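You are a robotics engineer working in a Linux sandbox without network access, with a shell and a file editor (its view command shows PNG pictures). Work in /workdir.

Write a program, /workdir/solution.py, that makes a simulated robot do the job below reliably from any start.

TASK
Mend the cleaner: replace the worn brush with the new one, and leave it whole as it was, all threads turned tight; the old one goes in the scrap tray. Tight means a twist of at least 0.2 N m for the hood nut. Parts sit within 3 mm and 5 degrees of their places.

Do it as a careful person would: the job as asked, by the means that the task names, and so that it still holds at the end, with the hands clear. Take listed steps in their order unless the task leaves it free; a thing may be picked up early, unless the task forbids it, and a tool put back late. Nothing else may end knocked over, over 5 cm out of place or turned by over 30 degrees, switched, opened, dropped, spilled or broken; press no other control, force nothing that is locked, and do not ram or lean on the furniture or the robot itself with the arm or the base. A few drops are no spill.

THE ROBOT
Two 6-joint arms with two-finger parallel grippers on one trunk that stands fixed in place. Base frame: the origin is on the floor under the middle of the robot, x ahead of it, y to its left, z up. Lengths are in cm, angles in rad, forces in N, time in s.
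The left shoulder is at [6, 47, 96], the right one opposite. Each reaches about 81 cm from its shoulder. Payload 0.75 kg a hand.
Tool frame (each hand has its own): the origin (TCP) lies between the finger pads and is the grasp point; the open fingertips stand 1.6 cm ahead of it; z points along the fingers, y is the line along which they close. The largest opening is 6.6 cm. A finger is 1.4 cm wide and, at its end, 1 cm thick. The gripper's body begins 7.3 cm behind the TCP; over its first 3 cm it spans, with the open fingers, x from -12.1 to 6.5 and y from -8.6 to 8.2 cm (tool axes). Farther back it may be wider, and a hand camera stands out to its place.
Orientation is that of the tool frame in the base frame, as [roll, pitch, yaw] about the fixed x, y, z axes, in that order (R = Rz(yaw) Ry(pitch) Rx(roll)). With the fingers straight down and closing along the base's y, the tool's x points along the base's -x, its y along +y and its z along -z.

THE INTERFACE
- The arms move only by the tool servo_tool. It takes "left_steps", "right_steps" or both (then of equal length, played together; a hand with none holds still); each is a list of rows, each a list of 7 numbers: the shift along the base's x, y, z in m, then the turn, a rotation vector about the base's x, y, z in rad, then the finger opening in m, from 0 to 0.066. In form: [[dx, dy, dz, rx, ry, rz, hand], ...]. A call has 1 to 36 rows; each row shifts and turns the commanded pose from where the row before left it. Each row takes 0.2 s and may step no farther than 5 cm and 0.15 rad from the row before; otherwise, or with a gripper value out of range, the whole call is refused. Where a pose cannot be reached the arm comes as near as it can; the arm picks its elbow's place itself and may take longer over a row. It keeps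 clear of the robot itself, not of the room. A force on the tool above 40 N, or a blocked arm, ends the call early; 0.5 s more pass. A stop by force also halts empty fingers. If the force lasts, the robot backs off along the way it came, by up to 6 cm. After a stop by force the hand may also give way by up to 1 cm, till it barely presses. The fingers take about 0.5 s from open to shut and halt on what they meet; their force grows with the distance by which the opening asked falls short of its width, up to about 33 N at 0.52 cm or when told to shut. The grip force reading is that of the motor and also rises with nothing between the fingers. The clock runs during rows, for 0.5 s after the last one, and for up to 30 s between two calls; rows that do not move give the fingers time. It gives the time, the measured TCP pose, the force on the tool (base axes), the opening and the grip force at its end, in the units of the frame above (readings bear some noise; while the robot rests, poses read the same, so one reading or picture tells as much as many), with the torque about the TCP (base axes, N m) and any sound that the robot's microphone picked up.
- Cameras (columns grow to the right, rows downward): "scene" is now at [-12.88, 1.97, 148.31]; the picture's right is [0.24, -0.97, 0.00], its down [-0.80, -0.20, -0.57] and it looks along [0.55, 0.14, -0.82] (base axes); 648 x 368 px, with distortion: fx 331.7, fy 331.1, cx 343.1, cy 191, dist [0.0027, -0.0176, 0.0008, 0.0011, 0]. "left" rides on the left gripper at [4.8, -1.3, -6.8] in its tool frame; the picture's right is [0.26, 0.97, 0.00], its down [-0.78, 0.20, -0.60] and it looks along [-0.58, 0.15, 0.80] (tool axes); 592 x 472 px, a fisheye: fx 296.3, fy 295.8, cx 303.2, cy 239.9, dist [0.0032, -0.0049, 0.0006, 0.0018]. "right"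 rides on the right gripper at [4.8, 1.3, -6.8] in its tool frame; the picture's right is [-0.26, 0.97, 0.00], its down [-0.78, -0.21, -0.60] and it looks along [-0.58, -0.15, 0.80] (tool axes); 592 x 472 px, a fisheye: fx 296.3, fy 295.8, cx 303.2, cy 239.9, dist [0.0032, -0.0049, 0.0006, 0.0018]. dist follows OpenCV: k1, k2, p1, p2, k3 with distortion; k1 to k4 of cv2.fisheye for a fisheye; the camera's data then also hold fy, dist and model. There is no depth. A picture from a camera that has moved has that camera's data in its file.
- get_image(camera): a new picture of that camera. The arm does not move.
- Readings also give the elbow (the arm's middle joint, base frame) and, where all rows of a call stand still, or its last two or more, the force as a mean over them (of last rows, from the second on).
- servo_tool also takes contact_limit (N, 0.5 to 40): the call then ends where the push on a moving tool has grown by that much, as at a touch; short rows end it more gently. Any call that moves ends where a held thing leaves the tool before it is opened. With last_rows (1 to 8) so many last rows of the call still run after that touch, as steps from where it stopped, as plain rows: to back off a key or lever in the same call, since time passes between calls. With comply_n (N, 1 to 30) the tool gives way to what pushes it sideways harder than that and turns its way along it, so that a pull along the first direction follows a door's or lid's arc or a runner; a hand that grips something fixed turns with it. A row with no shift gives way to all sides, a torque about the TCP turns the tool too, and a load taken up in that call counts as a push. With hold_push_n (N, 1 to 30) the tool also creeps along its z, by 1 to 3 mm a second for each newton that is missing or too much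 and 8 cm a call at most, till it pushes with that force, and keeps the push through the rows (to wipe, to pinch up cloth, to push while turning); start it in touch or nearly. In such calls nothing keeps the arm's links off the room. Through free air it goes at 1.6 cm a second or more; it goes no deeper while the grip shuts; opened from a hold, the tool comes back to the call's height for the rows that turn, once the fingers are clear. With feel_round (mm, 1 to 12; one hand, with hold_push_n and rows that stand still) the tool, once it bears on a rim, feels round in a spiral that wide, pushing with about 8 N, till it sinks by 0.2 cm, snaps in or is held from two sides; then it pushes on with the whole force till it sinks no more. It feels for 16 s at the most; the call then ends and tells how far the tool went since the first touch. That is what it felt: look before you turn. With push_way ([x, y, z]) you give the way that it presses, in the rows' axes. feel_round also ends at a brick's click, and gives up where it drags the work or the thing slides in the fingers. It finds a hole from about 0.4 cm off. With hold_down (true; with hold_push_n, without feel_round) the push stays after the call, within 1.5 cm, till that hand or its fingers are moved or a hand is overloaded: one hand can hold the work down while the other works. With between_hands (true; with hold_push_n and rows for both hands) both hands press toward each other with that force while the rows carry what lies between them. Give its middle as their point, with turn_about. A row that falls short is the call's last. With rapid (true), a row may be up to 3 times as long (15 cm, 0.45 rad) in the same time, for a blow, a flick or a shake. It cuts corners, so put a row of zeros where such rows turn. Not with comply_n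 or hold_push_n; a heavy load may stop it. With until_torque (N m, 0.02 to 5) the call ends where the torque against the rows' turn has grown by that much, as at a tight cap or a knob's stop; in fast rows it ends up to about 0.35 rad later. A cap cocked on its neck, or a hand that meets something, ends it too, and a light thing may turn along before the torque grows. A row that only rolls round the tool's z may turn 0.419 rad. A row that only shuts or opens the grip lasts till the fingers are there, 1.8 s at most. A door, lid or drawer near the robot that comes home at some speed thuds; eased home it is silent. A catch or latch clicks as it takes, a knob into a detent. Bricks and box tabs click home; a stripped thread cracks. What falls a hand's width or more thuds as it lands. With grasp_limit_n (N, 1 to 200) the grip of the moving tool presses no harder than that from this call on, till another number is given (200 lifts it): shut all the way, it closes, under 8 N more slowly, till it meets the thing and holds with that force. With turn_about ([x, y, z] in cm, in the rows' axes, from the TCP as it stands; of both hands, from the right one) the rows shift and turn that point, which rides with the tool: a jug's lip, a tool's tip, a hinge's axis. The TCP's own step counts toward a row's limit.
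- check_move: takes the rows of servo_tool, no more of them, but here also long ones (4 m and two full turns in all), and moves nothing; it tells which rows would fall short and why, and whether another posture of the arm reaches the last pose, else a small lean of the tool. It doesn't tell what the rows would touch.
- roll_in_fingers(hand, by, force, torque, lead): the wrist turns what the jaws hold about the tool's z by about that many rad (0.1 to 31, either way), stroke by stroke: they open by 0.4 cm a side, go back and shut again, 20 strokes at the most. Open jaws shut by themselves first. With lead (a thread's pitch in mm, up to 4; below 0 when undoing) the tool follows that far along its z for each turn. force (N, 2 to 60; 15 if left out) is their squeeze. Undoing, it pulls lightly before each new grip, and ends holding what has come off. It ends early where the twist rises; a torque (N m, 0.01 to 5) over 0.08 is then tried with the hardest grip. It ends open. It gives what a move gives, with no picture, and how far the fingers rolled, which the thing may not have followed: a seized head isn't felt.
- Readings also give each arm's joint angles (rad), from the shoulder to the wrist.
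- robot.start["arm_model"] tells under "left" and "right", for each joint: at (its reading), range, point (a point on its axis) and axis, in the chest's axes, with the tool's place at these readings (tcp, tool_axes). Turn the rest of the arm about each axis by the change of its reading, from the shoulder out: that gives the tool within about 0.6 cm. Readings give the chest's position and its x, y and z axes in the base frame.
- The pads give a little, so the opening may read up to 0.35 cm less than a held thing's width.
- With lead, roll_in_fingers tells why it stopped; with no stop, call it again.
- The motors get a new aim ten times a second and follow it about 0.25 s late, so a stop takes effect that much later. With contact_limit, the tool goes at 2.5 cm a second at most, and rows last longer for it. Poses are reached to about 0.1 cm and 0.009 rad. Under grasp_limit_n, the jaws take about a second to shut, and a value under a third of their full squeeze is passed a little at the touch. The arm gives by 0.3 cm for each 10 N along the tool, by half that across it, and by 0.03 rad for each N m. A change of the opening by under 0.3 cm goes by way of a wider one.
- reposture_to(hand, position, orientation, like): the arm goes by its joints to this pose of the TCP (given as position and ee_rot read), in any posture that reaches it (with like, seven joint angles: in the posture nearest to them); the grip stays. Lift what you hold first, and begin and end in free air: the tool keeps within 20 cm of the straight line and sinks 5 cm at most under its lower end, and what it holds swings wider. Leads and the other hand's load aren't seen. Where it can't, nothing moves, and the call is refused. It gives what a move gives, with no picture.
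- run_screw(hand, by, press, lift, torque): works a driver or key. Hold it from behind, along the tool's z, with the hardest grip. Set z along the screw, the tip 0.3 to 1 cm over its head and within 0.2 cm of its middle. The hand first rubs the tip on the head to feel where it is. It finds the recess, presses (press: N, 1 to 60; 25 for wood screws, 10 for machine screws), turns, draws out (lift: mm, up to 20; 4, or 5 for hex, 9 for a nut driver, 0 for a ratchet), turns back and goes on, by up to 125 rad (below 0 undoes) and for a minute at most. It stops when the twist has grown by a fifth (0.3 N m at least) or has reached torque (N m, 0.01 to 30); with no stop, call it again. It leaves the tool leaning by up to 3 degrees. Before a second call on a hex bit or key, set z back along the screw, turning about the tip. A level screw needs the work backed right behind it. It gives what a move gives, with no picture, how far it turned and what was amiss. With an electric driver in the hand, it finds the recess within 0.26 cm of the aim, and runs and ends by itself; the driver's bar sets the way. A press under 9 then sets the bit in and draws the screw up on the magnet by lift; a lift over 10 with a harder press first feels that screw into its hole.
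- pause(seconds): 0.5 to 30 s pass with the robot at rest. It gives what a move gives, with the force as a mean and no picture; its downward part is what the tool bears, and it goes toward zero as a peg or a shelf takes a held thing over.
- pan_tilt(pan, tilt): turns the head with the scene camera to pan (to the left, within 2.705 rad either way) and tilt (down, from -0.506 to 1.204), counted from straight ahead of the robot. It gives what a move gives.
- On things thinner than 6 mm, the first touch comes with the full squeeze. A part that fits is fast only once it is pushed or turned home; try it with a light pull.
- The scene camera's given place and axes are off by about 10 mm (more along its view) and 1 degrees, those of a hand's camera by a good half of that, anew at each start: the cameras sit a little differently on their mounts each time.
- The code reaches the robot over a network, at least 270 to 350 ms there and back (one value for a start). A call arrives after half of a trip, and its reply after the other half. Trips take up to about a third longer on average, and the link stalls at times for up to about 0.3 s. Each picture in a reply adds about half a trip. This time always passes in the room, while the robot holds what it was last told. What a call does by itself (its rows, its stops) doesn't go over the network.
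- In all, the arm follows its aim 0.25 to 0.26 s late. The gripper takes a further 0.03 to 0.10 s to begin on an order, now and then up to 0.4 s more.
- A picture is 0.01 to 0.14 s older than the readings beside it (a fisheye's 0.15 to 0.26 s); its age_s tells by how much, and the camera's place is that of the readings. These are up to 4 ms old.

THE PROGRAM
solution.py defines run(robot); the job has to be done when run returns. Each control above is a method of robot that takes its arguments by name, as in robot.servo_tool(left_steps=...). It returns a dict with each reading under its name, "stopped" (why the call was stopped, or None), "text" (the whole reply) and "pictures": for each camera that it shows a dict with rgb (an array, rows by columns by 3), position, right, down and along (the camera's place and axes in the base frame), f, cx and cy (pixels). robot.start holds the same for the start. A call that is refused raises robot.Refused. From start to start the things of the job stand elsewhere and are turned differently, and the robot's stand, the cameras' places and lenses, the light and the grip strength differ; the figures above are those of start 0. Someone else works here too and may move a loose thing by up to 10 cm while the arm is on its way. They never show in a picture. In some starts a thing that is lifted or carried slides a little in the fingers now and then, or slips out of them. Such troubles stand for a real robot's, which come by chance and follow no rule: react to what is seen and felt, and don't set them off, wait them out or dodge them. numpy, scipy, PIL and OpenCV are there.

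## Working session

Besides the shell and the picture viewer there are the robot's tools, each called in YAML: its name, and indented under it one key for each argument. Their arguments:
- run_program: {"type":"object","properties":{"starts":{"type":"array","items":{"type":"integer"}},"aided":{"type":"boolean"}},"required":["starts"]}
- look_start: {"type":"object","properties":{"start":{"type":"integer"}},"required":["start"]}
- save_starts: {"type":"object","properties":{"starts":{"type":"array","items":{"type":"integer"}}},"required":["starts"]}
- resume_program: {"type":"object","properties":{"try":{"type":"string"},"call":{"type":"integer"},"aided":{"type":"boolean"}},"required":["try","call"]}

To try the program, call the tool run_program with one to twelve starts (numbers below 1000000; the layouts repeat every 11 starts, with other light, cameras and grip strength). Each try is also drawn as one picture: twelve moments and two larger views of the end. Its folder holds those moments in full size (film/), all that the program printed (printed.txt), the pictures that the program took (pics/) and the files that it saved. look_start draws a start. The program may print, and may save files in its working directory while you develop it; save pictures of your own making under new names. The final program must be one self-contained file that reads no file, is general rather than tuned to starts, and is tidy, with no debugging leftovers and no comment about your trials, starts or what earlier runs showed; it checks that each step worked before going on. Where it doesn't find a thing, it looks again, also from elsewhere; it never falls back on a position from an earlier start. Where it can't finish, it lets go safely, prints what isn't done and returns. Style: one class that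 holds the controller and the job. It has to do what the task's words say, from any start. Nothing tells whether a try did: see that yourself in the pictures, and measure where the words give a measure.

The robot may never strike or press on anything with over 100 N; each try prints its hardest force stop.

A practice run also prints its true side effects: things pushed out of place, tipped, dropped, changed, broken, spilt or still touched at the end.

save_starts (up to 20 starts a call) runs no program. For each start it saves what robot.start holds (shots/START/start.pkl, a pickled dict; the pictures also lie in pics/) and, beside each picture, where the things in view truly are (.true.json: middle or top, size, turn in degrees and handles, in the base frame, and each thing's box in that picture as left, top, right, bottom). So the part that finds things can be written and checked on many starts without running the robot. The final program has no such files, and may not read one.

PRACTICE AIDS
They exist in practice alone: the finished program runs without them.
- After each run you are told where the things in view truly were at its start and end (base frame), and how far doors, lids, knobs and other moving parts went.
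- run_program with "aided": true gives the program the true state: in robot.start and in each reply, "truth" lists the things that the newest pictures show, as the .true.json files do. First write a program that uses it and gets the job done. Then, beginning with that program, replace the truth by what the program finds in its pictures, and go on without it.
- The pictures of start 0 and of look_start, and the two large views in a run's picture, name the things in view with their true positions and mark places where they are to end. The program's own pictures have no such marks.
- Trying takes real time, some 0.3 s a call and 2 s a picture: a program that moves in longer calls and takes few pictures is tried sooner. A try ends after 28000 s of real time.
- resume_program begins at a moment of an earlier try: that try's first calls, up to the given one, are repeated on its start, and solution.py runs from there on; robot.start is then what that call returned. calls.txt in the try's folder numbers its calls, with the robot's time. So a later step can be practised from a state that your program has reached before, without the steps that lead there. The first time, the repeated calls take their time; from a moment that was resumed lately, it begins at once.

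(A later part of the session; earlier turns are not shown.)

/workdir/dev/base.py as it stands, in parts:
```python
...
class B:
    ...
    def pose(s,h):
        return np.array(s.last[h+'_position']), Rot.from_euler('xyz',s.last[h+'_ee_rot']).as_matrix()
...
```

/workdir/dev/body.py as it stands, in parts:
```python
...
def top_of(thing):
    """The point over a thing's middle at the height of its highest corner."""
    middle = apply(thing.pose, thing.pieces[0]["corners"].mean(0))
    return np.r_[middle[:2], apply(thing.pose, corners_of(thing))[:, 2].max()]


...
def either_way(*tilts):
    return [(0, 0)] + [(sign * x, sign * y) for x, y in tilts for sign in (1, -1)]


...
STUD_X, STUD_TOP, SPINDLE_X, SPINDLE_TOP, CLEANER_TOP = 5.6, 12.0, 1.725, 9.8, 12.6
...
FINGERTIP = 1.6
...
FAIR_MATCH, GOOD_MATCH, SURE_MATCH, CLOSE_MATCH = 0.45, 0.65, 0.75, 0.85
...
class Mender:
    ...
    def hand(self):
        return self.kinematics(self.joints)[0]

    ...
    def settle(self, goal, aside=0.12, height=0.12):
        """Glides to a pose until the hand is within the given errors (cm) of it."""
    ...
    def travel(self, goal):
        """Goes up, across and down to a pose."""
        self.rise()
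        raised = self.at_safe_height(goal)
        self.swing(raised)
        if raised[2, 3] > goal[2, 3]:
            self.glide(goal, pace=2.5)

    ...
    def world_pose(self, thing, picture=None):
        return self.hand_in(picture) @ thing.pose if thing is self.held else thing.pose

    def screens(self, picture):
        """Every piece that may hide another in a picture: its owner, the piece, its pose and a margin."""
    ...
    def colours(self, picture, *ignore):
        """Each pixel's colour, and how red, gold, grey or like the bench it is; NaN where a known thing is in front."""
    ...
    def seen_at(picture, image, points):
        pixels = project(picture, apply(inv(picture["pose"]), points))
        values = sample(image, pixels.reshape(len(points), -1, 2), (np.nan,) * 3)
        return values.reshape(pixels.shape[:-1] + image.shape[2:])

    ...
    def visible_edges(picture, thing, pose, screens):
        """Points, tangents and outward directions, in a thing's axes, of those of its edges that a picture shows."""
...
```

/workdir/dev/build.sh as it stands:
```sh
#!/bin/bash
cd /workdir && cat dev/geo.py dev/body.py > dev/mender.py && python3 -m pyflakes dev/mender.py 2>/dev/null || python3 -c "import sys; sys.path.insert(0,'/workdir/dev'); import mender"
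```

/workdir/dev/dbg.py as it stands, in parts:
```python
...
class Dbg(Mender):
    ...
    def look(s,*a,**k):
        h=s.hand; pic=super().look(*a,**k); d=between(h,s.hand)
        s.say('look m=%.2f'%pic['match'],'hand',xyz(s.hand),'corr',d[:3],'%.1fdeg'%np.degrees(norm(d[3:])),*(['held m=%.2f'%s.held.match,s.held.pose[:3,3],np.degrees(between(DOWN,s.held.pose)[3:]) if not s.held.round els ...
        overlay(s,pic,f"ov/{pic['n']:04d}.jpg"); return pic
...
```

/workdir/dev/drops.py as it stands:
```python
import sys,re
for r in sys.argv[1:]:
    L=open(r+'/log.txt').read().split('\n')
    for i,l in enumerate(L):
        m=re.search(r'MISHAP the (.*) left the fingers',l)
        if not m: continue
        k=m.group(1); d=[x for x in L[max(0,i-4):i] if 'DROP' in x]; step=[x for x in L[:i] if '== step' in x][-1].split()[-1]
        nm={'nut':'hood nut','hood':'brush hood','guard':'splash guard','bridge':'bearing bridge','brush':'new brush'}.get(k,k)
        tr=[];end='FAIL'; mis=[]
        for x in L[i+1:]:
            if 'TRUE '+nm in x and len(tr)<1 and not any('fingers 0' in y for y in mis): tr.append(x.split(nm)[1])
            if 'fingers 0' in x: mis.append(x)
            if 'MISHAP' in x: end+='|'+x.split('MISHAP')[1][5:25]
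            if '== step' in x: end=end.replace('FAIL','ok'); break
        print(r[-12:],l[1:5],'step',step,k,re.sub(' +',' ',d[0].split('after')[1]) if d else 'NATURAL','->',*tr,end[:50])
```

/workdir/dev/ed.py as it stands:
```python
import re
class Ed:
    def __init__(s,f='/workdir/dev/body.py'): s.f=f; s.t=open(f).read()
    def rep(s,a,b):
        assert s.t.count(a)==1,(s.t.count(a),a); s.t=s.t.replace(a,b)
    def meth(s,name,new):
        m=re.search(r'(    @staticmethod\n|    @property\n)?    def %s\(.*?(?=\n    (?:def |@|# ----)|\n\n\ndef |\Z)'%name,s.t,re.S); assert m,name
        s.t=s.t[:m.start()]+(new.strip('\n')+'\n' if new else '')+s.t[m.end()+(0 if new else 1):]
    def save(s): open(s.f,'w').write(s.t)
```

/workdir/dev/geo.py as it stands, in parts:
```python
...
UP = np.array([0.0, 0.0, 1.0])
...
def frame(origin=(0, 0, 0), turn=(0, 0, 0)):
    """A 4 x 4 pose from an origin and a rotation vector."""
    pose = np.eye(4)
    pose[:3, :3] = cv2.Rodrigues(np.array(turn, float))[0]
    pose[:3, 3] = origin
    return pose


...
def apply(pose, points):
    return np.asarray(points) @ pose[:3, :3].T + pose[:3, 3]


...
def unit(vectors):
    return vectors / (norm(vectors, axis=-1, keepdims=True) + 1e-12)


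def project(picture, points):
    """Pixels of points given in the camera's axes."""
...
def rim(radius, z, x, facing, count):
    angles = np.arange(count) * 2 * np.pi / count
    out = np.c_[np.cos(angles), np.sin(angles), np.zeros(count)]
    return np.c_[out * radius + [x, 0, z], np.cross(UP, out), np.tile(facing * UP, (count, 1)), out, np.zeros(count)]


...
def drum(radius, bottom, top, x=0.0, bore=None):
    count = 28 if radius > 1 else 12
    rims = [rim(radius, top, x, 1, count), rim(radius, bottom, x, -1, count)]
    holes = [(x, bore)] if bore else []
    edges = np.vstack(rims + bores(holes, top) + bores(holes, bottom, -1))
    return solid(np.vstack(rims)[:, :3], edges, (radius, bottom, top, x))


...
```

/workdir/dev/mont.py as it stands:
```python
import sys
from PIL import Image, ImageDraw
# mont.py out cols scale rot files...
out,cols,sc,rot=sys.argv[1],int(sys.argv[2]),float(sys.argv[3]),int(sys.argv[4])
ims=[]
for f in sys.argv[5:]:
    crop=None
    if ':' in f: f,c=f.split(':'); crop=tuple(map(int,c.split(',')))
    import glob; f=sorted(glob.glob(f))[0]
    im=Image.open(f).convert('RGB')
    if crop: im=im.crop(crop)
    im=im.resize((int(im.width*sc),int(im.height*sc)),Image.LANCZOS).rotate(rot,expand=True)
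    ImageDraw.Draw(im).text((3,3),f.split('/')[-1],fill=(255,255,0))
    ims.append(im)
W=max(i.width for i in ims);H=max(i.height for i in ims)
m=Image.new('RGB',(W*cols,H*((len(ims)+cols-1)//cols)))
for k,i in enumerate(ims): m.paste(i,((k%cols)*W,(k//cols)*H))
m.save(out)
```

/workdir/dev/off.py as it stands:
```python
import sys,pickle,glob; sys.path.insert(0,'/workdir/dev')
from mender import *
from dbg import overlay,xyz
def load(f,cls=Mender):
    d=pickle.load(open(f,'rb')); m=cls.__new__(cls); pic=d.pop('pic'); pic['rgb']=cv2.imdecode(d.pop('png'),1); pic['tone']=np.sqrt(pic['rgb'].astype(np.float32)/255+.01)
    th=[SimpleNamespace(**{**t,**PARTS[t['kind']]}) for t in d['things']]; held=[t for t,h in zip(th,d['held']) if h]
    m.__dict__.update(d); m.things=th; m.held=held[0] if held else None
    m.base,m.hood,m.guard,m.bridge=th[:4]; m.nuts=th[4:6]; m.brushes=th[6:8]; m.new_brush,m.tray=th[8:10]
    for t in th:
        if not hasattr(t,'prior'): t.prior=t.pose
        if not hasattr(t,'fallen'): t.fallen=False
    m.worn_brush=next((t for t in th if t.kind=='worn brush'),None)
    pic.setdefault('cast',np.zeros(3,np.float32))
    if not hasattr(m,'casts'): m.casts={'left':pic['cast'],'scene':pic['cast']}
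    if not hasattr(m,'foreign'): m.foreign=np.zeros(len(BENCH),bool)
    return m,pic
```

```bash
cd /workdir/runs; python3 ../dev/drops.py 043* 2>&1 | head -3;  ../dev/sl 043_start179 548 660 200 | grep -vE "search|try " | cut -c1-200 | head -120
```

```text
[548 1283.6] push 4 [-5.59 0.04 16.26 49.01 4.47] err [0.01 0.01 -0.18] F [2.6 -2.8 -1.3] gap 4.06
[548 1283.6] == step 13
[548 1283.6] > pick nut
[548 1283.6] > find nut
[549 1288.8] move 17 [-18.08 10.86 16.2 180. 0. ] err [0.13 -0.04 0.19] F [0.5 -1.2 -1.2] gap 4.06
[550 1288.8] look m=0.50 hand [-17.96 10.82 16.39 -179.88 1.35] corr [0. 0. 0.] 0.0deg
[550 1288.8] spot nut True bench m=0.80 [-18.12 10.8 -0.01 -0. 0.04]
[551 1292.7] move 3 [-18.07 10.8 16.2 180. 0.04] err [0.12 0.03 -0.01] F [-0.3 0.2 -0.5] gap 4.06
[552 1295.8] move 7 [-18.07 10.8 4.19 180. 0.04] err [0.14 0. -0.19] F [3.8 -6.7 -1.5] gap 4.06
[553 1295.8] look m=0.50 hand [-17.93 10.8 4. 179.84 0.96] corr [0. 0. 0.] 0.0deg
[553 1295.8] spot nut True bench m=0.72 [-18. 10.76 -0.14 0. 0.07]
[554 1299.6] move 3 [-17.95 10.76 3.46 -180. 0.07] err [0. 0.2 -0.16] F [-0.9 0. -1.9] gap 4.06
[555 1302.0] move 3 [-17.95 10.76 1.96 -180. 0.07] err [-0.01 0.24 -0.11] F [-2.3 2.5 -1.6] gap 4.07
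[556 1304.4] move 3 [-17.95 10.76 1.96 -180. 0.07] err [-0.04 0.1 -0.07] F [-0.8 1.2 -1.4] gap 4.09
[557 1304.4] TRUE new brush [(-1.77, 0.07, 6.7, 51.0, 0)]
[557 1304.4] TRUE brush hood [(0.07, -0.07, 7.3, 0.0, 0)]
[557 1304.4] TRUE splash guard [(-0.07, -0.07, 10.8, 0.0, 0)]
[557 1304.4] TRUE hood nut [(-17.96, 10.89, 0.7, -160.0, 179), (-5.59, 0.07, 11.9, 96.0, 0)]
[557 1304.4] TRUE worn brush [(-14.0, 0.42, 3.1, 5.0, 5)]
[557 1304.4] TRUE scrap tray [(-14.14, 0.71, 1.6, -72.0, 5)]
[557 1306.7] fingers 0 (10,) 2.42 9.1 [-17.92 10.86 1.89 179.73 0.59]
[558 1310.9] push 12 [-17.92 10.86 16.63 179.73 0.59] err [0.12 0.13 -0.14] F [-0.2 1.4 -1.4] gap 2.42
[559 1310.9] look m=0.50 hand [-17.8 10.98 16.5 179.82 1.15] corr [0. 0. 0.] 0.0deg held m=0.70 [0.11 0.02 2.21] [-2.26 0.1 ] at [-17.88 11.04 14.29 -0.15 1.53]
[559 1310.9] > start_thread nut
[560 1316.3] move 13 [5.63 0.02 16.85 -107.68 2.27] err [0.17 0.04 -0.14] F [-1.7 1. -0.8] gap 2.42
[561 1318.6] move 3 [5.63 0.02 16.85 -107.68 2.27] err [-0.08 -0.15 -0.09] F [13.2 -7.1 2.4] gap 2.42
[562 1320.2] fingers 0 (200,) 2.37 31.5 [5.53 -0.09 16.64 -107.49 1.73]
[562 1320.2] > align
[563 1320.2] look m=0.94 hand [5.57 -0.04 16.58 -107.38 1.87] corr [0.04 0.05 -0.07] 0.2deg held m=0.68 [0.1 0.03 2.21] [-1.67 0.31] at [5.52 -0.05 14.36 72.64 0.2 ]
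[564 1323.8] move 4 [5.65 0.02 14.71 -107.69 1.7 ] err [-0.12 -0.08 -0.25] F [8.6 -5.2 -1. ] gap 2.37
[565 1323.8] look m=0.89 hand [5.49 -0.06 14.42 -107.83 1.66] corr [-0.04 -0. -0.04] 0.1deg held m=0.61 [0.12 0.03 2.2 ] [-1.41 0.3 ] at [5.42 -0.1 12.22 72.19 0.33]
[566 1328.2] move 3 [5.65 0.05 14.7 -107.69 1.44] err [-0.14 -0.1 -0.13] F [6.8 -3.9 -1.6] gap 2.37
[567 1328.2] look m=0.91 hand [5.52 -0.04 14.54 -107.87 1.35] corr [0.01 0.01 -0.02] 0.1deg held m=0.59 [0.1 0.02 2.21] [-1.4 0.28] at [5.47 -0.08 12.33 72.15 0.39]
[568 1332.7] move 3 [5.64 0.04 14.71 -107.69 1.42] err [0.06 0.06 -0.12] F [10.8 -4.9 0.7] gap 2.37
[569 1332.7] look m=0.89 hand [5.71 0.07 14.61 -107.39 1.47] corr [0.01 -0.02 0.02] 0.0deg held m=0.64 [0.05 0.01 2.28] [-0.42 -0.03] at [5.69 0.09 12.32 72.61 1.08]
[570 1337.3] move 3 [5.61 0.03 14.78 -107.68 0.43] err [-0.05 -0.02 -0.27] F [15.1 -7.8 0.7] gap 2.37
[571 1337.3] look m=0.91 hand [5.56 0. 14.5 -107.87 0.5 ] corr [-0. -0. -0.01] 0.0deg held m=0.62 [0.09 0.01 2.22] [-0.44 0.06] at [5.52 -0.06 12.27 72.14 0.18]
[572 1341.8] move 3 [5.64 0.07 14.73 -107.68 0.44] err [0.02 -0.01 -0.07] F [12.4 -5. 0.9] gap 2.37
[573 1341.8] look m=0.93 hand [5.64 0.04 14.67 -107.89 0.32] corr [-0.02 -0.02 0.01] 0.0deg held m=0.61 [0.06 0.02 2.26] [-1.66 0.37] at [5.6 0. 12.4 72.12 1.39]
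[574 1346.5] push 5 [5.63 -0.02 13.32 -107.7 1.7 ] err [0. 0.17 0.03] F [-9.2 4.7 -3.2] gap 2.37
[575 1346.5] TRUE hood nut [(5.59, 0.07, 12.0, -14.0, 179), (-5.59, 0.07, 11.9, 96.0, 0)]
[575 1351.9] roll -2.5 {} ->-2.498 [5.59 0.15 13.1 -34.28 1.33] twist 0.01 gap 2.37
[576 1351.9] TRUE hood nut [(5.73, -0.35, 13.3, -14.0, 177), (-5.59, 0.07, 11.9, 96.0, 0)]
[576 1353.8] pull True rise 1.34 F [18.0, -9.5, -1.6]
[577 1356.4] push 4 [5.63 -0.2 16.91 -34.59 2.42] err [0.01 0.03 -0.24] F [14.3 -8.3 1.9] gap 2.37
[578 1361.9] move 19 [5.63 -0.02 16.89 -107.66 1.7 ] err [-0.05 0. 0.26] F [-14.4 6.4 -4.8] gap 2.34
[579 1363.0] fingers 0 (200,) 2.34 31.0 [5.56 0.02 17.15 -107.61 1.58]
[579 1363.0] > align
[580 1363.0] look m=0.95 hand [5.58 -0. 17.19 -107.62 1.52] corr [0.02 -0.03 0.04] 0.1deg held m=0.66 [0.11 0.02 2.35] [-2.28 0.43] at [5.53 -0.04 14.84 72.41 0.83]
[581 1366.8] move 4 [5.64 0. 14.85 -107.67 2.32] err [0.05 -0.02 0.03] F [-4.4 2.2 -3.5] gap 2.34
[582 1366.8] look m=0.90 hand [5.68 -0. 14.86 -107.58 2.21] corr [-0.01 0.01 -0.03] 0.1deg held m=0.63 [0.12 0.02 2.34] [-2.37 0.44] at [5.63 -0.02 12.51 72.45 0.27]
[583 1371.8] push 5 [5.64 0.01 13.39 -107.67 2.41] err [0.08 0. 0.18] F [2.8 -2.2 0.1] gap 2.34
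[584 1371.8] TRUE hood nut [(5.59, -0.07, 12.0, -17.0, 178), (-5.59, 0.07, 11.9, 96.0, 0)]
[584 1377.1] roll -2.5 {} ->-2.492 [5.6 0.05 13.21 -34.19 1.93] twist -0.02 gap 2.34
[585 1377.1] TRUE hood nut [(5.66, -0.0, 12.5, -17.0, 178), (-5.59, 0.07, 11.9, 96.0, 0)]
[585 1379.1] pull True rise 0.57 F [16.8, -8.6, -3.4]
[586 1381.8] push 5 [5.64 0.05 16.98 -34.47 1.7 ] err [0.01 -0.02 0.01] F [11.4 -6.3 -0.1] gap 2.34
[587 1387.4] move 19 [5.64 0.01 16.98 -107.69 2.41] err [-0.04 0.01 0.41] F [-7.7 4.1 -2. ] gap 2.34
[588 1389.8] move 3 [5.64 0.01 16.98 -107.69 2.41] err [-0.04 0.08 -0.4 ] F [2.5 -2.3 -2.2] gap 2.34
[589 1390.8] fingers 0 (200,) 2.34 31.1 [5.6 0.09 16.59 -107.78 2.87]
[589 1390.8] > align
[590 1390.8] look m=0.92 hand [5.61 0.09 16.6 -107.76 2.89] corr [0.01 0.01 0.02] 0.0deg held m=0.65 [0.12 0.01 2.35] [-2.73 0.51] at [5.57 0.1 14.25 72.29 0.29]
[591 1395.3] move 4 [5.63 -0.01 14.85 -107.69 2.78] err [0.05 0.02 -0.06] F [4.8 -2.4 -0.4] gap 2.34
[592 1395.3] look m=0.90 hand [5.68 0.02 14.77 -107.71 2.77] corr [-0. 0.01 -0.01] 0.1deg held m=0.64 [0.12 0.01 2.33] [-2.51 0.53] at [5.64 0.02 12.44 72.33 0.2 ]
[593 1399.8] push 5 [5.64 0.01 13.39 -107.69 2.57] err [-0.01 0.03 0.07] F [3.9 -2. -1.7] gap 2.34
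[594 1399.8] TRUE hood nut [(5.59, 0.07, 12.0, -18.0, 178), (-5.59, 0.07, 11.9, 96.0, 0)]
[594 1405.1] roll -2.5 {} ->-2.498 [5.64 0.17 13.18 -34.56 2.23] twist 0.02 gap 2.34
[595 1405.1] TRUE hood nut [(5.66, -0.28, 13.3, -18.0, 177), (-5.59, 0.07, 11.9, 96.0, 0)]
[595 1407.0] pull True rise 1.36 F [14.3, -7.6, -2.3]
[596 1409.6] push 4 [5.67 -0.17 16.98 -35. 2.37] err [0.04 0.01 -0.12] F [13.3 -7.8 1.9] gap 2.34
[597 1415.2] move 19 [5.64 0.01 16.98 -107.69 2.57] err [-0.07 0.01 0.26] F [-0.5 1.2 -0.6] gap 2.34
[598 1416.2] fingers 0 (200,) 2.34 30.8 [5.57 0.02 17.24 -107.85 2.51]
[598 1416.2] > align
[599 1416.2] look m=0.94 hand [5.6 0.03 17.22 -107.83 2.53] corr [0.03 0.01 -0.02] 0.0deg held m=0.63 [0.13 0.01 2.33] [-2.9 0.51] at [5.55 0.01 14.89 72.22 0.51]
[600 1420.3] move 4 [5.64 0. 14.83 -107.69 2.94] err [0.1 0.04 -0.08] F [5.9 -2. 0. ] gap 2.34
[601 1420.3] look m=0.90 hand [5.72 0.03 14.78 -107.66 2.83] corr [-0.02 -0.02 0.03] 0.0deg held m=0.62 [0.14 0.01 2.32] [-2.7 0.64] at [5.68 0.01 12.46 72.38 0.18]
[602 1424.2] move 3 [5.65 0.01 14.82 -107.7 2.78] err [-0.04 0.11 0.08] F [-0.8 0. -1.8] gap 2.34
[603 1424.2] look m=0.90 hand [5.6 0.13 14.86 -107.81 3.05] corr [-0. 0. -0.04] 0.0deg held m=0.61 [0.14 0.01 2.31] [-2.65 0.63] at [5.55 0.12 12.54 72.24 0.35]
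[604 1427.9] move 3 [5.65 0.02 14.82 -107.69 2.73] err [-0.02 0.03 0.01] F [-10.3 5.3 -4. ] gap 2.34
[605 1427.9] look m=0.90 hand [5.63 0.05 14.83 -107.8 2.83] corr [0.01 -0.01 0. ] 0.0deg held m=0.61 [0.14 0.01 2.32] [-2.67 0.68] at [5.59 0.03 12.51 72.25 0.07]
[606 1432.1] push 5 [5.65 0.02 13.37 -107.7 2.76] err [0.06 0.1 0.01] F [-11.3 6.1 -3.1] gap 2.34
[607 1432.1] TRUE hood nut [(5.59, 0.07, 12.2, -17.0, 178), (-5.59, 0.07, 11.9, 96.0, 0)]
[607 1437.5] roll -2.5 {} ->-2.498 [5.6 0.07 13.47 -34.41 1.88] twist -0.01 gap 2.34
[608 1437.5] TRUE hood nut [(5.66, -0.14, 13.2, -18.0, 178), (-5.59, 0.07, 11.9, 96.0, 0)]
[608 1439.4] pull True rise 0.97 F [4.0, -1.3, -4.1]
[609 1441.8] push 4 [5.63 -0.09 16.96 -34.68 1.76] err [0.04 0. -0.18] F [7. -3.8 -1.1] gap 2.34
[610 1447.4] move 19 [5.65 0.02 16.97 -107.66 2.76] err [-0.07 0. -0.05] F [-6.3 4.3 -4. ] gap 2.34
[611 1448.5] fingers 0 (200,) 2.34 31.2 [5.58 0.01 16.98 -107.73 2.83]
[611 1448.5] > align
[612 1448.5] look m=0.90 hand [5.61 0.01 17.01 -107.71 2.79] corr [0.02 -0.01 0.04] 0.0deg held m=0.67 [0.14 0.01 2.32] [-3. 0.75] at [5.55 -0.01 14.69 72.36 0.35]
[613 1451.9] move 4 [5.64 0. 14.82 -107.67 3.1 ] err [-0.01 0.05 -0.04] F [-6.8 3.6 -2.9] gap 2.34
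[614 1451.9] look m=0.90 hand [5.63 0.04 14.8 -107.61 3.15] corr [-0. -0.01 0.02] 0.0deg held m=0.62 [0.14 0.01 2.32] [-3.08 0.63] at [5.58 0.04 12.47 72.46 0.32]
[615 1456.2] push 5 [5.64 0. 13.38 -107.66 3.15] err [0.09 0.02 0.03] F [-10.8 5.2 -2.6] gap 2.34
[616 1456.2] TRUE hood nut [(5.59, 0.07, 12.0, -18.0, 178), (-5.59, 0.07, 11.9, 96.0, 0)]
[616 1461.5] roll -2.5 {} ->-2.494 [5.63 0.05 13.22 -34.41 2.61] twist 0.02 gap 2.34
[617 1461.5] TRUE hood nut [(5.66, -0.0, 12.4, -18.0, 178), (-5.59, 0.07, 11.9, 96.0, 0)]
[618 1463.4] TRUE hood nut [(5.66, -0.0, 12.3, -18.0, 178), (-5.59, 0.07, 11.9, 96.0, 0)]
[618 1464.8] pull False rise 0.30 F [5.1, -3.0, 2.3]
[619 1464.8] TRUE hood nut [(5.66, -0.0, 11.9, -18.0, 178), (-5.59, 0.07, 11.9, 96.0, 0)]
[620 1466.1] TRUE hood nut [(5.66, -0.0, 11.9, -18.0, 180), (-5.59, 0.07, 11.9, 96.0, 0)]
[620 1467.4] fingers 4.1 () 4.05 0.0 [5.67 0.04 13.2 -34.95 2.18]
[620 1467.4] > tighten nut
[621 1470.2] push 5 [5.67 0.04 16.21 -34.95 2.18] err [0.01 0.1 0.01] F [-7.7 3.6 -3.2] gap 4.05
[622 1475.5] move 18 [5.65 0.03 16.2 -107.61 0.41] err [-0.01 0.01 0.14] F [-5.7 3.5 -2.9] gap 4.05
[623 1475.5] look m=0.75 hand [5.63 0.05 16.29 -107.99 0.33] corr [-0.01 0.01 -0.05] 0.1deg
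[624 1479.0] move 4 [5.65 0.03 13.87 -107.61 0.41] err [0.06 -0.06 0.02] F [11.1 -5.8 1.5] gap 4.05
[625 1479.0] TRUE hood nut [(5.66, -0.0, 11.9, -17.0, 178), (-5.59, 0.07, 11.9, 96.0, 0)]
[625 1480.3] fingers 0 (200,) 1.38 32.7 [5.64 -0.15 13.94 -108.04 0.82]
[626 1480.3] TRUE hood nut [(5.59, 0.07, 11.9, -17.0, 178), (-5.59, 0.07, 11.9, 96.0, 0)]
[626 1481.4] fingers 0 (200,) 1.38 32.7 [5.64 -0.15 13.94 -108.04 0.82]
[626 1481.4] MISHAP Trying again: the fingers missed the nut.
[627 1481.4] TRUE hood nut [(5.66, -0.0, 11.9, -17.0, 178), (-5.59, 0.07, 11.9, 96.0, 0)]
[628 1482.8] TRUE hood nut [(5.66, -0.0, 11.9, -17.0, 180), (-5.59, 0.07, 11.9, 96.0, 0)]
[628 1484.0] fingers 2.98 () 2.96 0.0 [5.64 -0.16 14.05 -108.04 0.93]
[629 1486.5] push 4 [5.64 -0.16 16.2 -108.04 0.93] err [0. 0. -0.06] F [8.6 -4.8 0.3] gap 2.96
[629 1486.5] > tighten nut
[630 1487.9] fingers 4.1 () 4.07 0.0 [5.6 -0.04 16.08 -108.02 0.66]
[631 1490.3] move 3 [5.65 0.03 16.2 -107.61 0.41] err [-0.01 -0.06 0.24] F [10.4 -4.3 2.1] gap 4.07
[632 1490.3] look m=0.74 hand [5.62 -0.05 16.47 -107.65 0.64] corr [-0.02 -0.02 0.03] 0.0deg
[633 1493.8] move 4 [5.65 0.03 13.87 -107.61 0.41] err [-0.03 0.13 0.08] F [-4.4 3. -1.4] gap 4.07
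```

```bash
cd /workdir/runs; ../dev/sl 043_start179 172 200 180 | grep -E "spot nut|try nut|TRUE hood nut|held" | cut -c1-190 | head -30; cd 043_start179/ov; ls 017*.jpg 018*.jpg 019*.jpg 020*.jpg | tr '\n' ' '
```

```text
[176 423.9] spot nut True bench m=0.92 [4.03 16.09 0.02 0.01 0.04]
[176 423.9] try nut bench m=0.80 [11.05 -3.25 -0.01 71.7 0.02]
[176 423.9] try nut astray m=0.85 [10.98 -3.27 -0.05 71.99 4.33]
[176 423.9] try nut astray m=0.62 [9.77 -3.74 1.25 16.34 86.72]
[176 423.9] try nut astray m=0.62 [9.94 -2.75 1.24 -29.31 89.58]
[176 423.9] try nut astray m=0.79 [11.02 -3.26 1.84 -108.28 1.17]
[176 423.9] spot nut True astray m=0.85 [10.98 -3.27 -0.05 71.99 4.33]
[178 434.9] try nut astray m=0.82 [10.94 -3.29 0.07 72.48 6.01]
[178 434.9] try nut astray m=0.82 [10.94 -3.29 0.07 72.49 6. ]
[178 434.9] try nut bench m=0.70 [11.06 -3.22 0. 71.99 0.01]
[178 434.9] try nut astray m=0.78 [10.99 -3.28 0.05 72.08 3.88]
[178 434.9] try nut astray m=0.61 [11.89 -4.03 1.24 135.59 84.21]
[178 434.9] try nut astray m=0.60 [11.64 -2.21 1.25 -121.13 83.93]
[178 434.9] try nut astray m=0.82 [11.01 -3.22 1.89 -108.05 2.27]
[178 434.9] spot nut True astray m=0.82 [10.94 -3.29 0.07 72.48 6.01]
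[181 449.5] try nut astray m=0.68 [11.31 -3.12 -0.11 71.95 3.35]
[181 449.5] try nut astray m=0.68 [11.31 -3.12 -0.11 71.95 3.36]
[181 449.5] try nut astray m=0.75 [11.25 -3.17 -0.13 72.51 1.65]
[181 449.5] try nut astray m=0.64 [11.05 -3.21 1.39 -107.5 4.6 ]
[181 449.5] spot nut True astray m=0.75 [11.25 -3.17 -0.13 72.51 1.65]
[189 471.6] TRUE hood nut [(11.03, -3.25, 0.7, 20.0, 179), (3.96, 15.98, 0.7, 62.0, 0)]
[191 478.0] look m=0.77 hand [11.21 -3.01 16.78 -1.65 6.93] corr [0.03 0.06 0.01] 0.1deg held m=0.62 [-0.19 0.03 2.71] [-0.37 0.5 ] at [11.05 -3.36 14.1 178.4 6.51]
[196 492.5] look m=0.50 hand [-18.15 11.1 6.02 179.99 1.18] corr [0. 0. 0.] 0.0deg held m=0.66 [-0.19 0.02 2.69] [0.61 0.31] at [-17.94 11.17 3.33 -0.02 1.27]
0176.jpg 0178.jpg 0181.jpg 0191.jpg 0192.jpg 0196.jpg 0201.jpg 0205.jpg 
```

```bash
cd /workdir/dev; cat > crop.py <<'E'
import sys
from off import *
def crop(run,call,pt,half=45,scale=4,ov=False):
    m,pic=load(f'/workdir/runs/{run}/ov/{call:04d}.pkl')
    if pic['model']=='fisheye': m.look(picture=pic)
    if pt is None: pt=apply(m.world_pose(m.held,pic),(0,0,.7))
    u,v=project(pic,apply(inv(pic['pose']),pt)).round().astype(int)
    im=cv2.copyMakeBorder(pic['rgb'][...,::-1],200,200,200,200,0)[v+200-half:v+200+half,u+200-half:u+200+half]
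    return cv2.resize((255*(im/255.)**.7).astype(np.uint8),None,fx=scale,fy=scale,interpolation=cv2.INTER_CUBIC)
if __name__=='__main__':
    ims=[]
    for a in sys.argv[1:]:
        r,c,*p=a.split(':'); ims.append(crop(r,int(c),[float(x) for x in p[0].split(',')] if p else None,half=int(os.environ.get('H',45)),scale=int(os.environ.get('S',3))))
    n=int(os.environ.get('C',4)); ims+=[0*ims[0]]*(-len(ims)%n)
    cv2.imwrite('/tmp/c.png',np.vstack([np.hstack(ims[i:i+n]) for i in range(0,len(ims),n)]))
E
sed -i '1s/.*/import sys,os/' crop.py; R=043_start179; python3 crop.py $R:176:11,-3.25,1 $R:178:11,-3.25,1 $R:181:11,-3.25,1 $R:191 $R:550:-18,10.8,1 $R:553:-18,10.8,1 $R:559 $R:176:4,16,1
```

```text
(no output)
```

View /tmp/c.png

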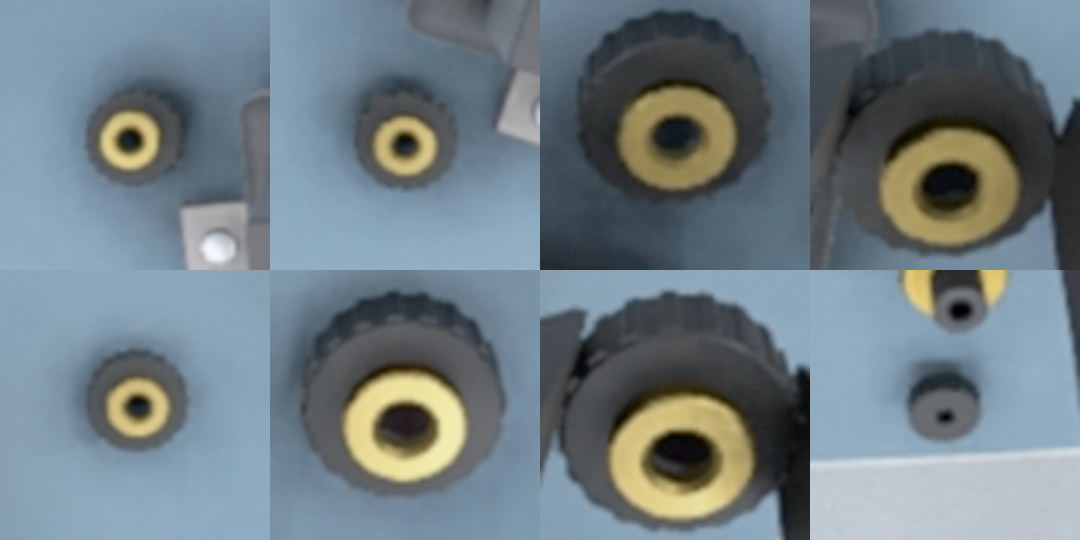

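```bash
cd /workdir/runs; for r in 175 178 180 182 184; do ../dev/sl 043_start$r 0 9999 150 | grep -A12 "DROP hood" | grep -E "DROP|TRUE brush hood" | head -3; done;  ../dev/sl 043_start178 220 256 170 | grep -vE "search|try |TRUE (hood nut|new|fit|worn|spl|scr|bear)" | cut -c1-170 | tail -42
```

```text
[226 527.4] DROP hood after 1.8 at [0.45 1.07 13.89 0.49 7.82]
[221 506.1] DROP hood after 0.1 at [-0.43 -0.07 13.41 0.21 4.4 ]
[218 500.9] DROP hood after 1.8 at [-1.91 0.61 14.44 0.1 4.77]
[223 544.9] DROP hood after 1.2 at [0.47 1.48 14.26 -0.07 1.99]
[215 504.6] DROP hood after 2.2 at [1.62 -1.57 14.25 0.03 8.33]
[234 561.2] spot nut True bench m=0.50 [10.95 13.97 0.01 -0. 0.04]
[234 561.2] spot nut True bench m=0.91 [15.17 3.57 -0.01 0.01 0.04]
[234 561.2] spot brush True astray m=0.76 [9.09 -10.12 -0. -0.46 1.34]
[234 561.2] spot tray True bench m=0.84 [-15.09 -2.31 0.05 49.29 0.18]
[234 561.2] spot hood True astray m=0.80 [-0.07 -0.37 5.77 -0.11 22.93]
[235 581.2] move 8 [-0.09 0.84 19.45 -180. 1.13] err [0.01 0.05 -0.13] F [14.9 -12.6 3.4] gap 6.59
[236 581.2] look m=0.85 hand [-0.11 0.86 19.34 179.92 1.01] corr [-0.02 -0.02 0.03] 0.1deg
[236 581.2] spot hood True astray m=0.96 [-0.08 -0.64 5.95 -0.06 26.21]
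[237 586.1] move 11 [0.27 1.83 18.25 179.94 26.21] err [0.15 0.02 0.11] F [5.8 -3. 0.1] gap 6.59
[238 588.5] move 4 [0.27 1.83 15.21 179.94 26.21] err [-0.09 0.18 -0.17] F [0.1 0.7 -1.3] gap 6.59
[239 588.5] look m=0.50 hand [0.18 2.01 15.04 179.95 25.97] corr [0. 0. 0.] 0.0deg
[239 588.5] spot hood True astray m=0.86 [-0.2 -0.73 5.99 -0.11 26.15]
[240 591.9] move 3 [0.14 1.74 14.66 179.89 26.15] err [-0.07 0.04 -0.05] F [-1.7 1.4 -0.9] gap 6.59
[241 591.9] !! servo_tool stopped in row 7 (left hand): the force on the tool passed its limit at 50 N (the readings are from after the stop); the commanded pose is now t
[241 591.9] TRUE brush hood [(-0.14, 0.71, 8.6, 0.0, 26)]
[241 594.4] move 5 [0.14 1.74 11.02 179.89 26.15] err [0.03 -0.12 2.53] F [-1.7 2.2 5.3] gap 6.59
[241 594.4] MISHAP Trying again: stopped in row 7 (left hand): the force on the tool passed its limit at 50 N (the readings are from after the stop); the commanded pose i
[243 596.7] fingers 6.6 () 6.58 0.0 [0.14 1.68 13.49 -179.81 26.94]
[244 596.7] TRUE brush hood [(-0.14, 0.71, 8.7, 0.0, 26)]
[244 599.5] push 6 [0.14 1.68 18.37 -179.81 26.94] err [0.11 0.27 -0.34] F [1.5 -1.2 -0.4] gap 6.59
[244 599.5] > pick hood
[244 599.5] > find hood
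[245 603.4] move 11 [-0.21 0.66 19.64 -180. 1.77] err [0.03 0.21 -0.44] F [15.4 -11.6 4. ] gap 6.59
[246 603.4] look m=0.75 hand [-0.15 0.86 19.19 -179.98 1.67] corr [0.03 -0.01 -0.01] 0.0deg
[246 603.4] spot hood True astray m=0.96 [-0.09 -0.67 5.85 -0.12 26.22]
[247 608.2] move 11 [0.26 1.81 18.25 179.88 26.22] err [0.02 -0.05 0.33] F [3. -2.7 -0.6] gap 6.59
[248 610.6] move 4 [0.26 1.81 15.11 179.88 26.22] err [-0.06 0.18 -0.13] F [-6.4 4.7 -2. ] gap 6.59
[249 610.6] look m=0.50 hand [0.2 1.98 14.99 179.79 25.64] corr [0. 0. 0.] 0.0deg
[249 610.6] spot hood True astray m=0.83 [-0.09 -0.68 5.93 -0.02 26.22]
[250 610.6] !! servo_tool stopped in row 8 (left hand): the force on the tool passed its limit at 47 N (the readings are from after the stop); the commanded pose is now t
[250 610.6] TRUE brush hood [(-0.14, 0.71, 8.6, 0.0, 26)]
[250 624.6] move 5 [0.23 1.79 10.96 179.98 26.22] err [0.07 0.04 2.43] F [-2.6 1.5 4.2] gap 6.59
[250 624.6] MISHAP Trying again: stopped in row 8 (left hand): the force on the tool passed its limit at 47 N (the readings are from after the stop); the commanded pose i
[252 626.8] fingers 6.6 () 6.58 0.0 [0.29 1.88 13.37 -179.87 26.46]
[253 626.8] TRUE brush hood [(-0.14, 0.71, 8.7, 0.0, 26)]
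[253 629.6] push 6 [0.29 1.88 18.29 -179.87 26.46] err [-0.05 0.22 -0.05] F [6.1 -4.6 0.4] gap 6.59
[253 629.6] > pick hood
[253 629.6] > find hood
[254 633.5] move 11 [-0.11 0.7 19.6 -180. 1.65] err [-0.05 0.23 -0.09] F [14.4 -11.3 2.7] gap 6.59
[255 633.5] look m=0.80 hand [-0.17 0.93 19.5 179.75 1.58] corr [-0.01 0.01 -0.01] 0.1deg
[255 633.5] spot hood True astray m=0.98 [-0.05 -0.67 5.93 -0.18 26.27]
[256 638.5] move 11 [0.3 1.81 18.26 179.82 26.27] err [-0.06 -0.02 -0.03] F [3.8 -2.6 -0.5] gap 6.59
```

```bash
cd /workdir/runs; for r in 175 180 182 184; do grep "TRUE brush hood" 043_start$r/log.txt | tail -1;  ../dev/sl 043_start$r 0 9999 150 | grep -A400 "DROP hood" | grep -E "try hood|spot hood" | head -7; done; ls 043_start175/ov/023*.jpg 043_start180/ov/022*.jpg 043_start182/ov/02[23]*.jpg 043_start184/ov/022*.jpg | xargs -n1 basename | tr '\n' ' '
```

```text
[ 224  519.4]      TRUE brush hood [(0.0, -0.0, 7.4, 0.0, 0)]
[233 536.4] spot hood False None m=0.00 [0.05 -0.69 14.15 0.59 7.14]
[235 551.2] spot hood False None m=0.00 [0.05 -0.69 14.15 0.59 7.14]
[237 569.7] spot hood False None m=0.00 [0.05 -0.69 14.15 0.59 7.14]
[239 583.6] try hood astray m=0.60 [-13.35 -16.49 0.57 -9.79 10.34]
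[239 583.6] try hood astray m=0.61 [-13.15 -16.61 0.96 -9.55 6.02]
[239 583.6] spot hood False None m=0.00 [0.05 -0.69 14.15 0.59 7.14]
[241 607.1] spot hood False None m=0.00 [0.05 -0.69 14.15 0.59 7.14]
[ 216  493.0]      TRUE brush hood [(-0.07, 0.07, 7.3, 0.0, 0)]
[225 509.7] spot hood False None m=0.00 [-0.01 -0.18 14.37 0.06 3.59]
[227 521.4] try hood bench m=0.71 [-17.55 -15.8 -0.05 92.06 0.23]
[227 521.4] try hood astray m=0.78 [-18.19 -15.16 0.39 92.37 5.39]
[227 521.4] try hood astray m=0.64 [-17.47 -16.03 0.99 92.44 7.94]
[227 521.4] try hood astray m=0.71 [-18.56 -14.99 0.55 93.01 8.07]
[227 521.4] try hood astray m=0.63 [-17.11 -16.13 0.86 91.17 12.42]
[227 521.4] spot hood True astray m=0.78 [-18.19 -15.16 0.39 92.37 5.39]
[ 221  537.0]      TRUE brush hood [(-0.0, -0.14, 7.4, 0.0, 0)]
[230 553.7] try hood astray m=0.73 [8.29 17.55 0.07 -1.1 4.4 ]
[230 553.7] spot hood True astray m=0.73 [8.29 17.55 0.07 -1.1 4.4 ]
[232 570.2] spot hood True astray m=0.49 [8.34 17.17 0.33 -1.89 9.75]
[234 581.3] spot hood False None m=0.00 [8.34 17.17 0.33 -1.89 9.75]
[236 599.8] try hood astray m=0.71 [8.45 17.43 0.45 -1.73 3.86]
[236 599.8] spot hood True astray m=0.71 [8.45 17.43 0.45 -1.73 3.86]
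[238 613.5] spot hood False astray m=0.00 [8.45 17.43 0.45 -1.73 3.86]
[ 213  496.5]      TRUE brush hood [(-0.07, -0.07, 7.4, 0.0, 0)]
[222 513.7] spot hood False None m=0.00 [-0.18 -0.59 14.54 -0.25 4.87]
[224 528.3] spot hood False None m=0.00 [-0.18 -0.59 14.54 -0.25 4.87]
[226 549.6] spot hood False None m=0.00 [-0.18 -0.59 14.54 -0.25 4.87]
[228 564.4] spot hood False None m=0.00 [-0.18 -0.59 14.54 -0.25 4.87]
[230 584.2] spot hood False None m=0.00 [-0.18 -0.59 14.54 -0.25 4.87]
[232 596.6] spot hood False None m=0.00 [-0.18 -0.59 14.54 -0.25 4.87]
[234 616.4] spot hood False None m=0.00 [-0.18 -0.59 14.54 -0.25 4.87]
0233.jpg 0235.jpg 0237.jpg 0239.jpg 0225.jpg 0227.jpg 0229.jpg 0230.jpg 0232.jpg 0234.jpg 0236.jpg 0238.jpg 0222.jpg 0224.jpg 0226.jpg 0228.jpg 
```

```bash
cd /workdir/runs; python3 ../dev/mont.py /tmp/m.jpg 3 0.5 0 043_start175/ov/0233.jpg 043_start175/ov/0237.jpg 043_start180/ov/0229.jpg 043_start182/ov/0232.jpg 043_start184/ov/0222.jpg 043_start184/ov/0226.jpg
```

```text
(no output)
```

View /tmp/m.jpg

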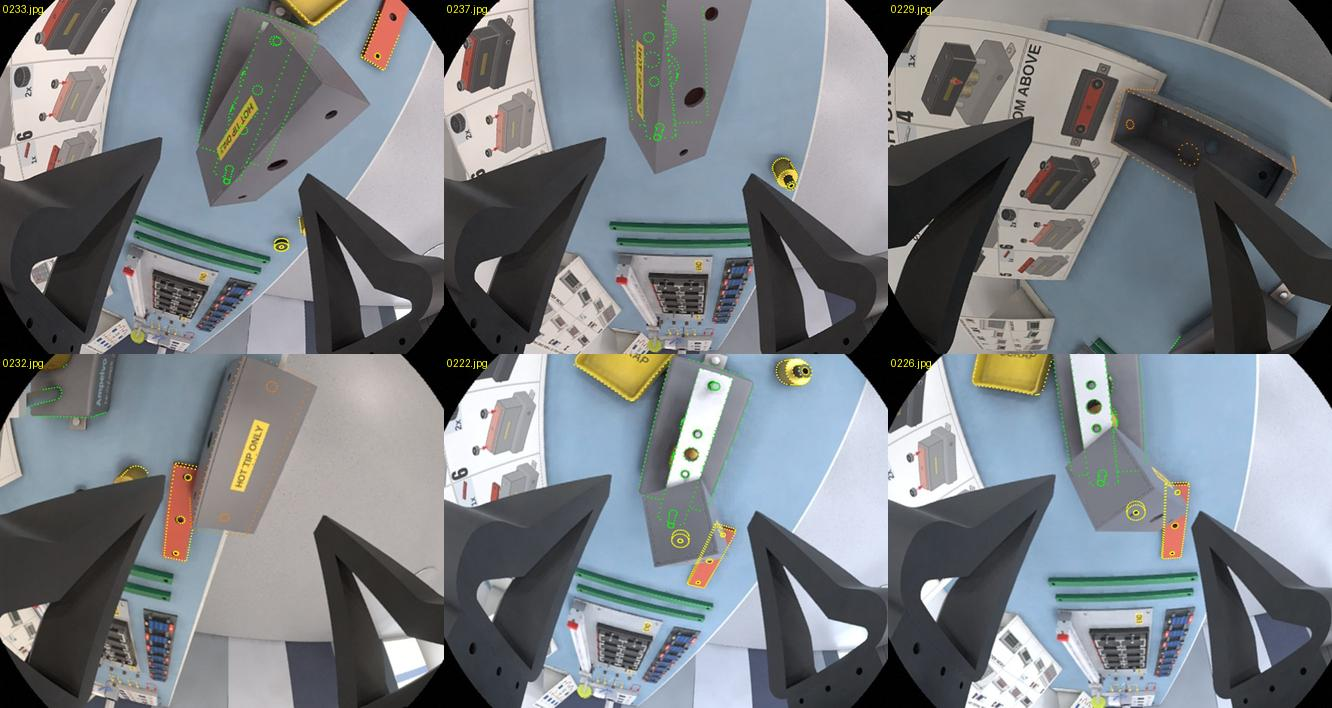

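```bash
cd /workdir/dev; python3 - <<'E'
from ed import Ed
e=Ed()
e.rep('''        depth = top_of(thing)[2] - apply(thing.pose @ grip, FINGERTIP * UP)[2]
        self.travel(frame(UP * (depth + 1.2)) @ thing.pose @ grip)
''','''        hand = thing.pose @ grip
        depth, back = top_of(thing)[2] - apply(hand, FINGERTIP * UP)[2], unit(UP - hand[2, 1] * hand[:3, 1])
        self.travel(frame(back * (depth + 1.2)) @ hand)
''')
e.rep("self.settle(frame(UP * (depth + 0.6)) @ thing.pose @ grip, 0.25, 0.4)","self.settle(frame(back * (depth + 0.6)) @ thing.pose @ grip, 0.25, 0.4)")
e.rep('''    "hood": dict(colour="grey", seat=4.3, entry=STUD_TOP - 5.8, round=False, tilts=either_way((0, 0.14), (0.2, 0)),
''','''    "hood": dict(colour="grey", seat=4.3, entry=STUD_TOP - 5.8, round=False,
                 tilts=either_way((0, 0.14), (0.2, 0), (0.45, 0), (0.7, 0), (0, 0.35)),
''')
e.rep("drum(0.65, 0, 0.4)]","drum(0.65, 0, 0.4, bore=0.3)]")
e.rep('''        shown = len(self.visible_edges(picture, thing, thing.pose, self.screens(picture))[0])
''','''        if thing.kind == "nut" and thing.fallen and match > FAIR_MATCH and self.wrong_way_up(thing, picture):
            return 0.0
        shown = len(self.visible_edges(picture, thing, thing.pose, self.screens(picture))[0])
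''')
e.rep('''    def guesses(self''','''    def wrong_way_up(self, nut, picture):
        """Whether a picture from close by belies a nut's pose: its brass collar shows only if it lies on its head."""
        if picture["model"] != "fisheye" or abs(nut.pose[2, 2]) < 0.7:
            return False
        on_head = nut.pose[2, 2] < 0
        ring = apply(nut.pose, rim(0.5, 0 if on_head else 1.4, 0, 1, 12)[:, :3])
        gold = self.seen_at(picture, self.colours(picture, *self.things)["gold"], ring)
        return (np.nanmean([0, *gold]) > 0.4) != on_head

    def guesses(self''')
e.save()
E
./build.sh; python3 t_spot.py 043_start179:176:5 043_start179:178:5 043_start179:181:5 043_start179:553:5 043_start175:233:1 043_start175:237:1 043_start175:241:1 2>&1 | grep -v WARN
```

```text
   try astray [ 9.73 -3.72  1.26 14.4  90.  ] -> [ 9.76 -3.72  1.28 15.72 86.1 ] m=0.57
   try astray [  11.2   -3.2    1.4 -108.3    0. ] -> [  11.     -3.26    1.9  -108.28  178.73] m=0.81
043_start179 176 nut True astray [  11.     -3.26    1.9  -108.28  178.73] m=0.81 cleaner m=0.88 10.9s
  grip (array([ 10.71,  -3.24,   2.41, 176.66,   3.07]), 'room 0.58') 3.4s
   try astray [ 11.77  -4.2    1.26 129.29  90.  ] -> [ 11.89  -4.03   1.24 135.58  84.24] m=0.60
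   try astray [  11.68   -2.14    1.26 -122.33   90.  ] -> [  11.66   -2.21    1.26 -122.03   83.43] m=0.62
   try astray [  11.2    -3.2     1.4  -108.01    0.  ] -> [  11.01   -3.22    1.9  -108.04  178.01] m=0.85
043_start179 178 nut True astray [  11.01   -3.22    1.9  -108.04  178.01] m=0.85 cleaner m=0.89 6.8s
  grip (array([ 10.83,  -3.14,   2.43, 161.76,   7.2 ]), 'room 0.76') 3.0s
   try astray [  10.9    -3.2     1.4  -107.52    0.  ] -> [  11.14   -3.21    1.31 -107.51  177.49] m=0.63
043_start179 181 nut False None [10.94 -3.29  0.07 72.48  6.01] m=0.00 cleaner m=0.58 7.0s
   try astray [-17.7  10.8   1.4 180.    0. ] -> [-17.96  10.79   1.67 179.97 176.37] m=0.61
043_start179 553 nut False None [-18.12  10.8   -0.01  -0.     0.04] m=0.00 cleaner m=0.50 4.5s
043_start175 233 hood False None [ 0.05 -0.69 14.15  0.59  7.14] m=0.00 cleaner m=0.29 19.5s
043_start175 237 hood False None [ 0.05 -0.69 14.15  0.59  7.14] m=0.00 cleaner m=0.06 13.3s
043_start175 241 hood False None [ 0.05 -0.69 14.15  0.59  7.14] m=0.00 cleaner m=0.50 8.7s
```

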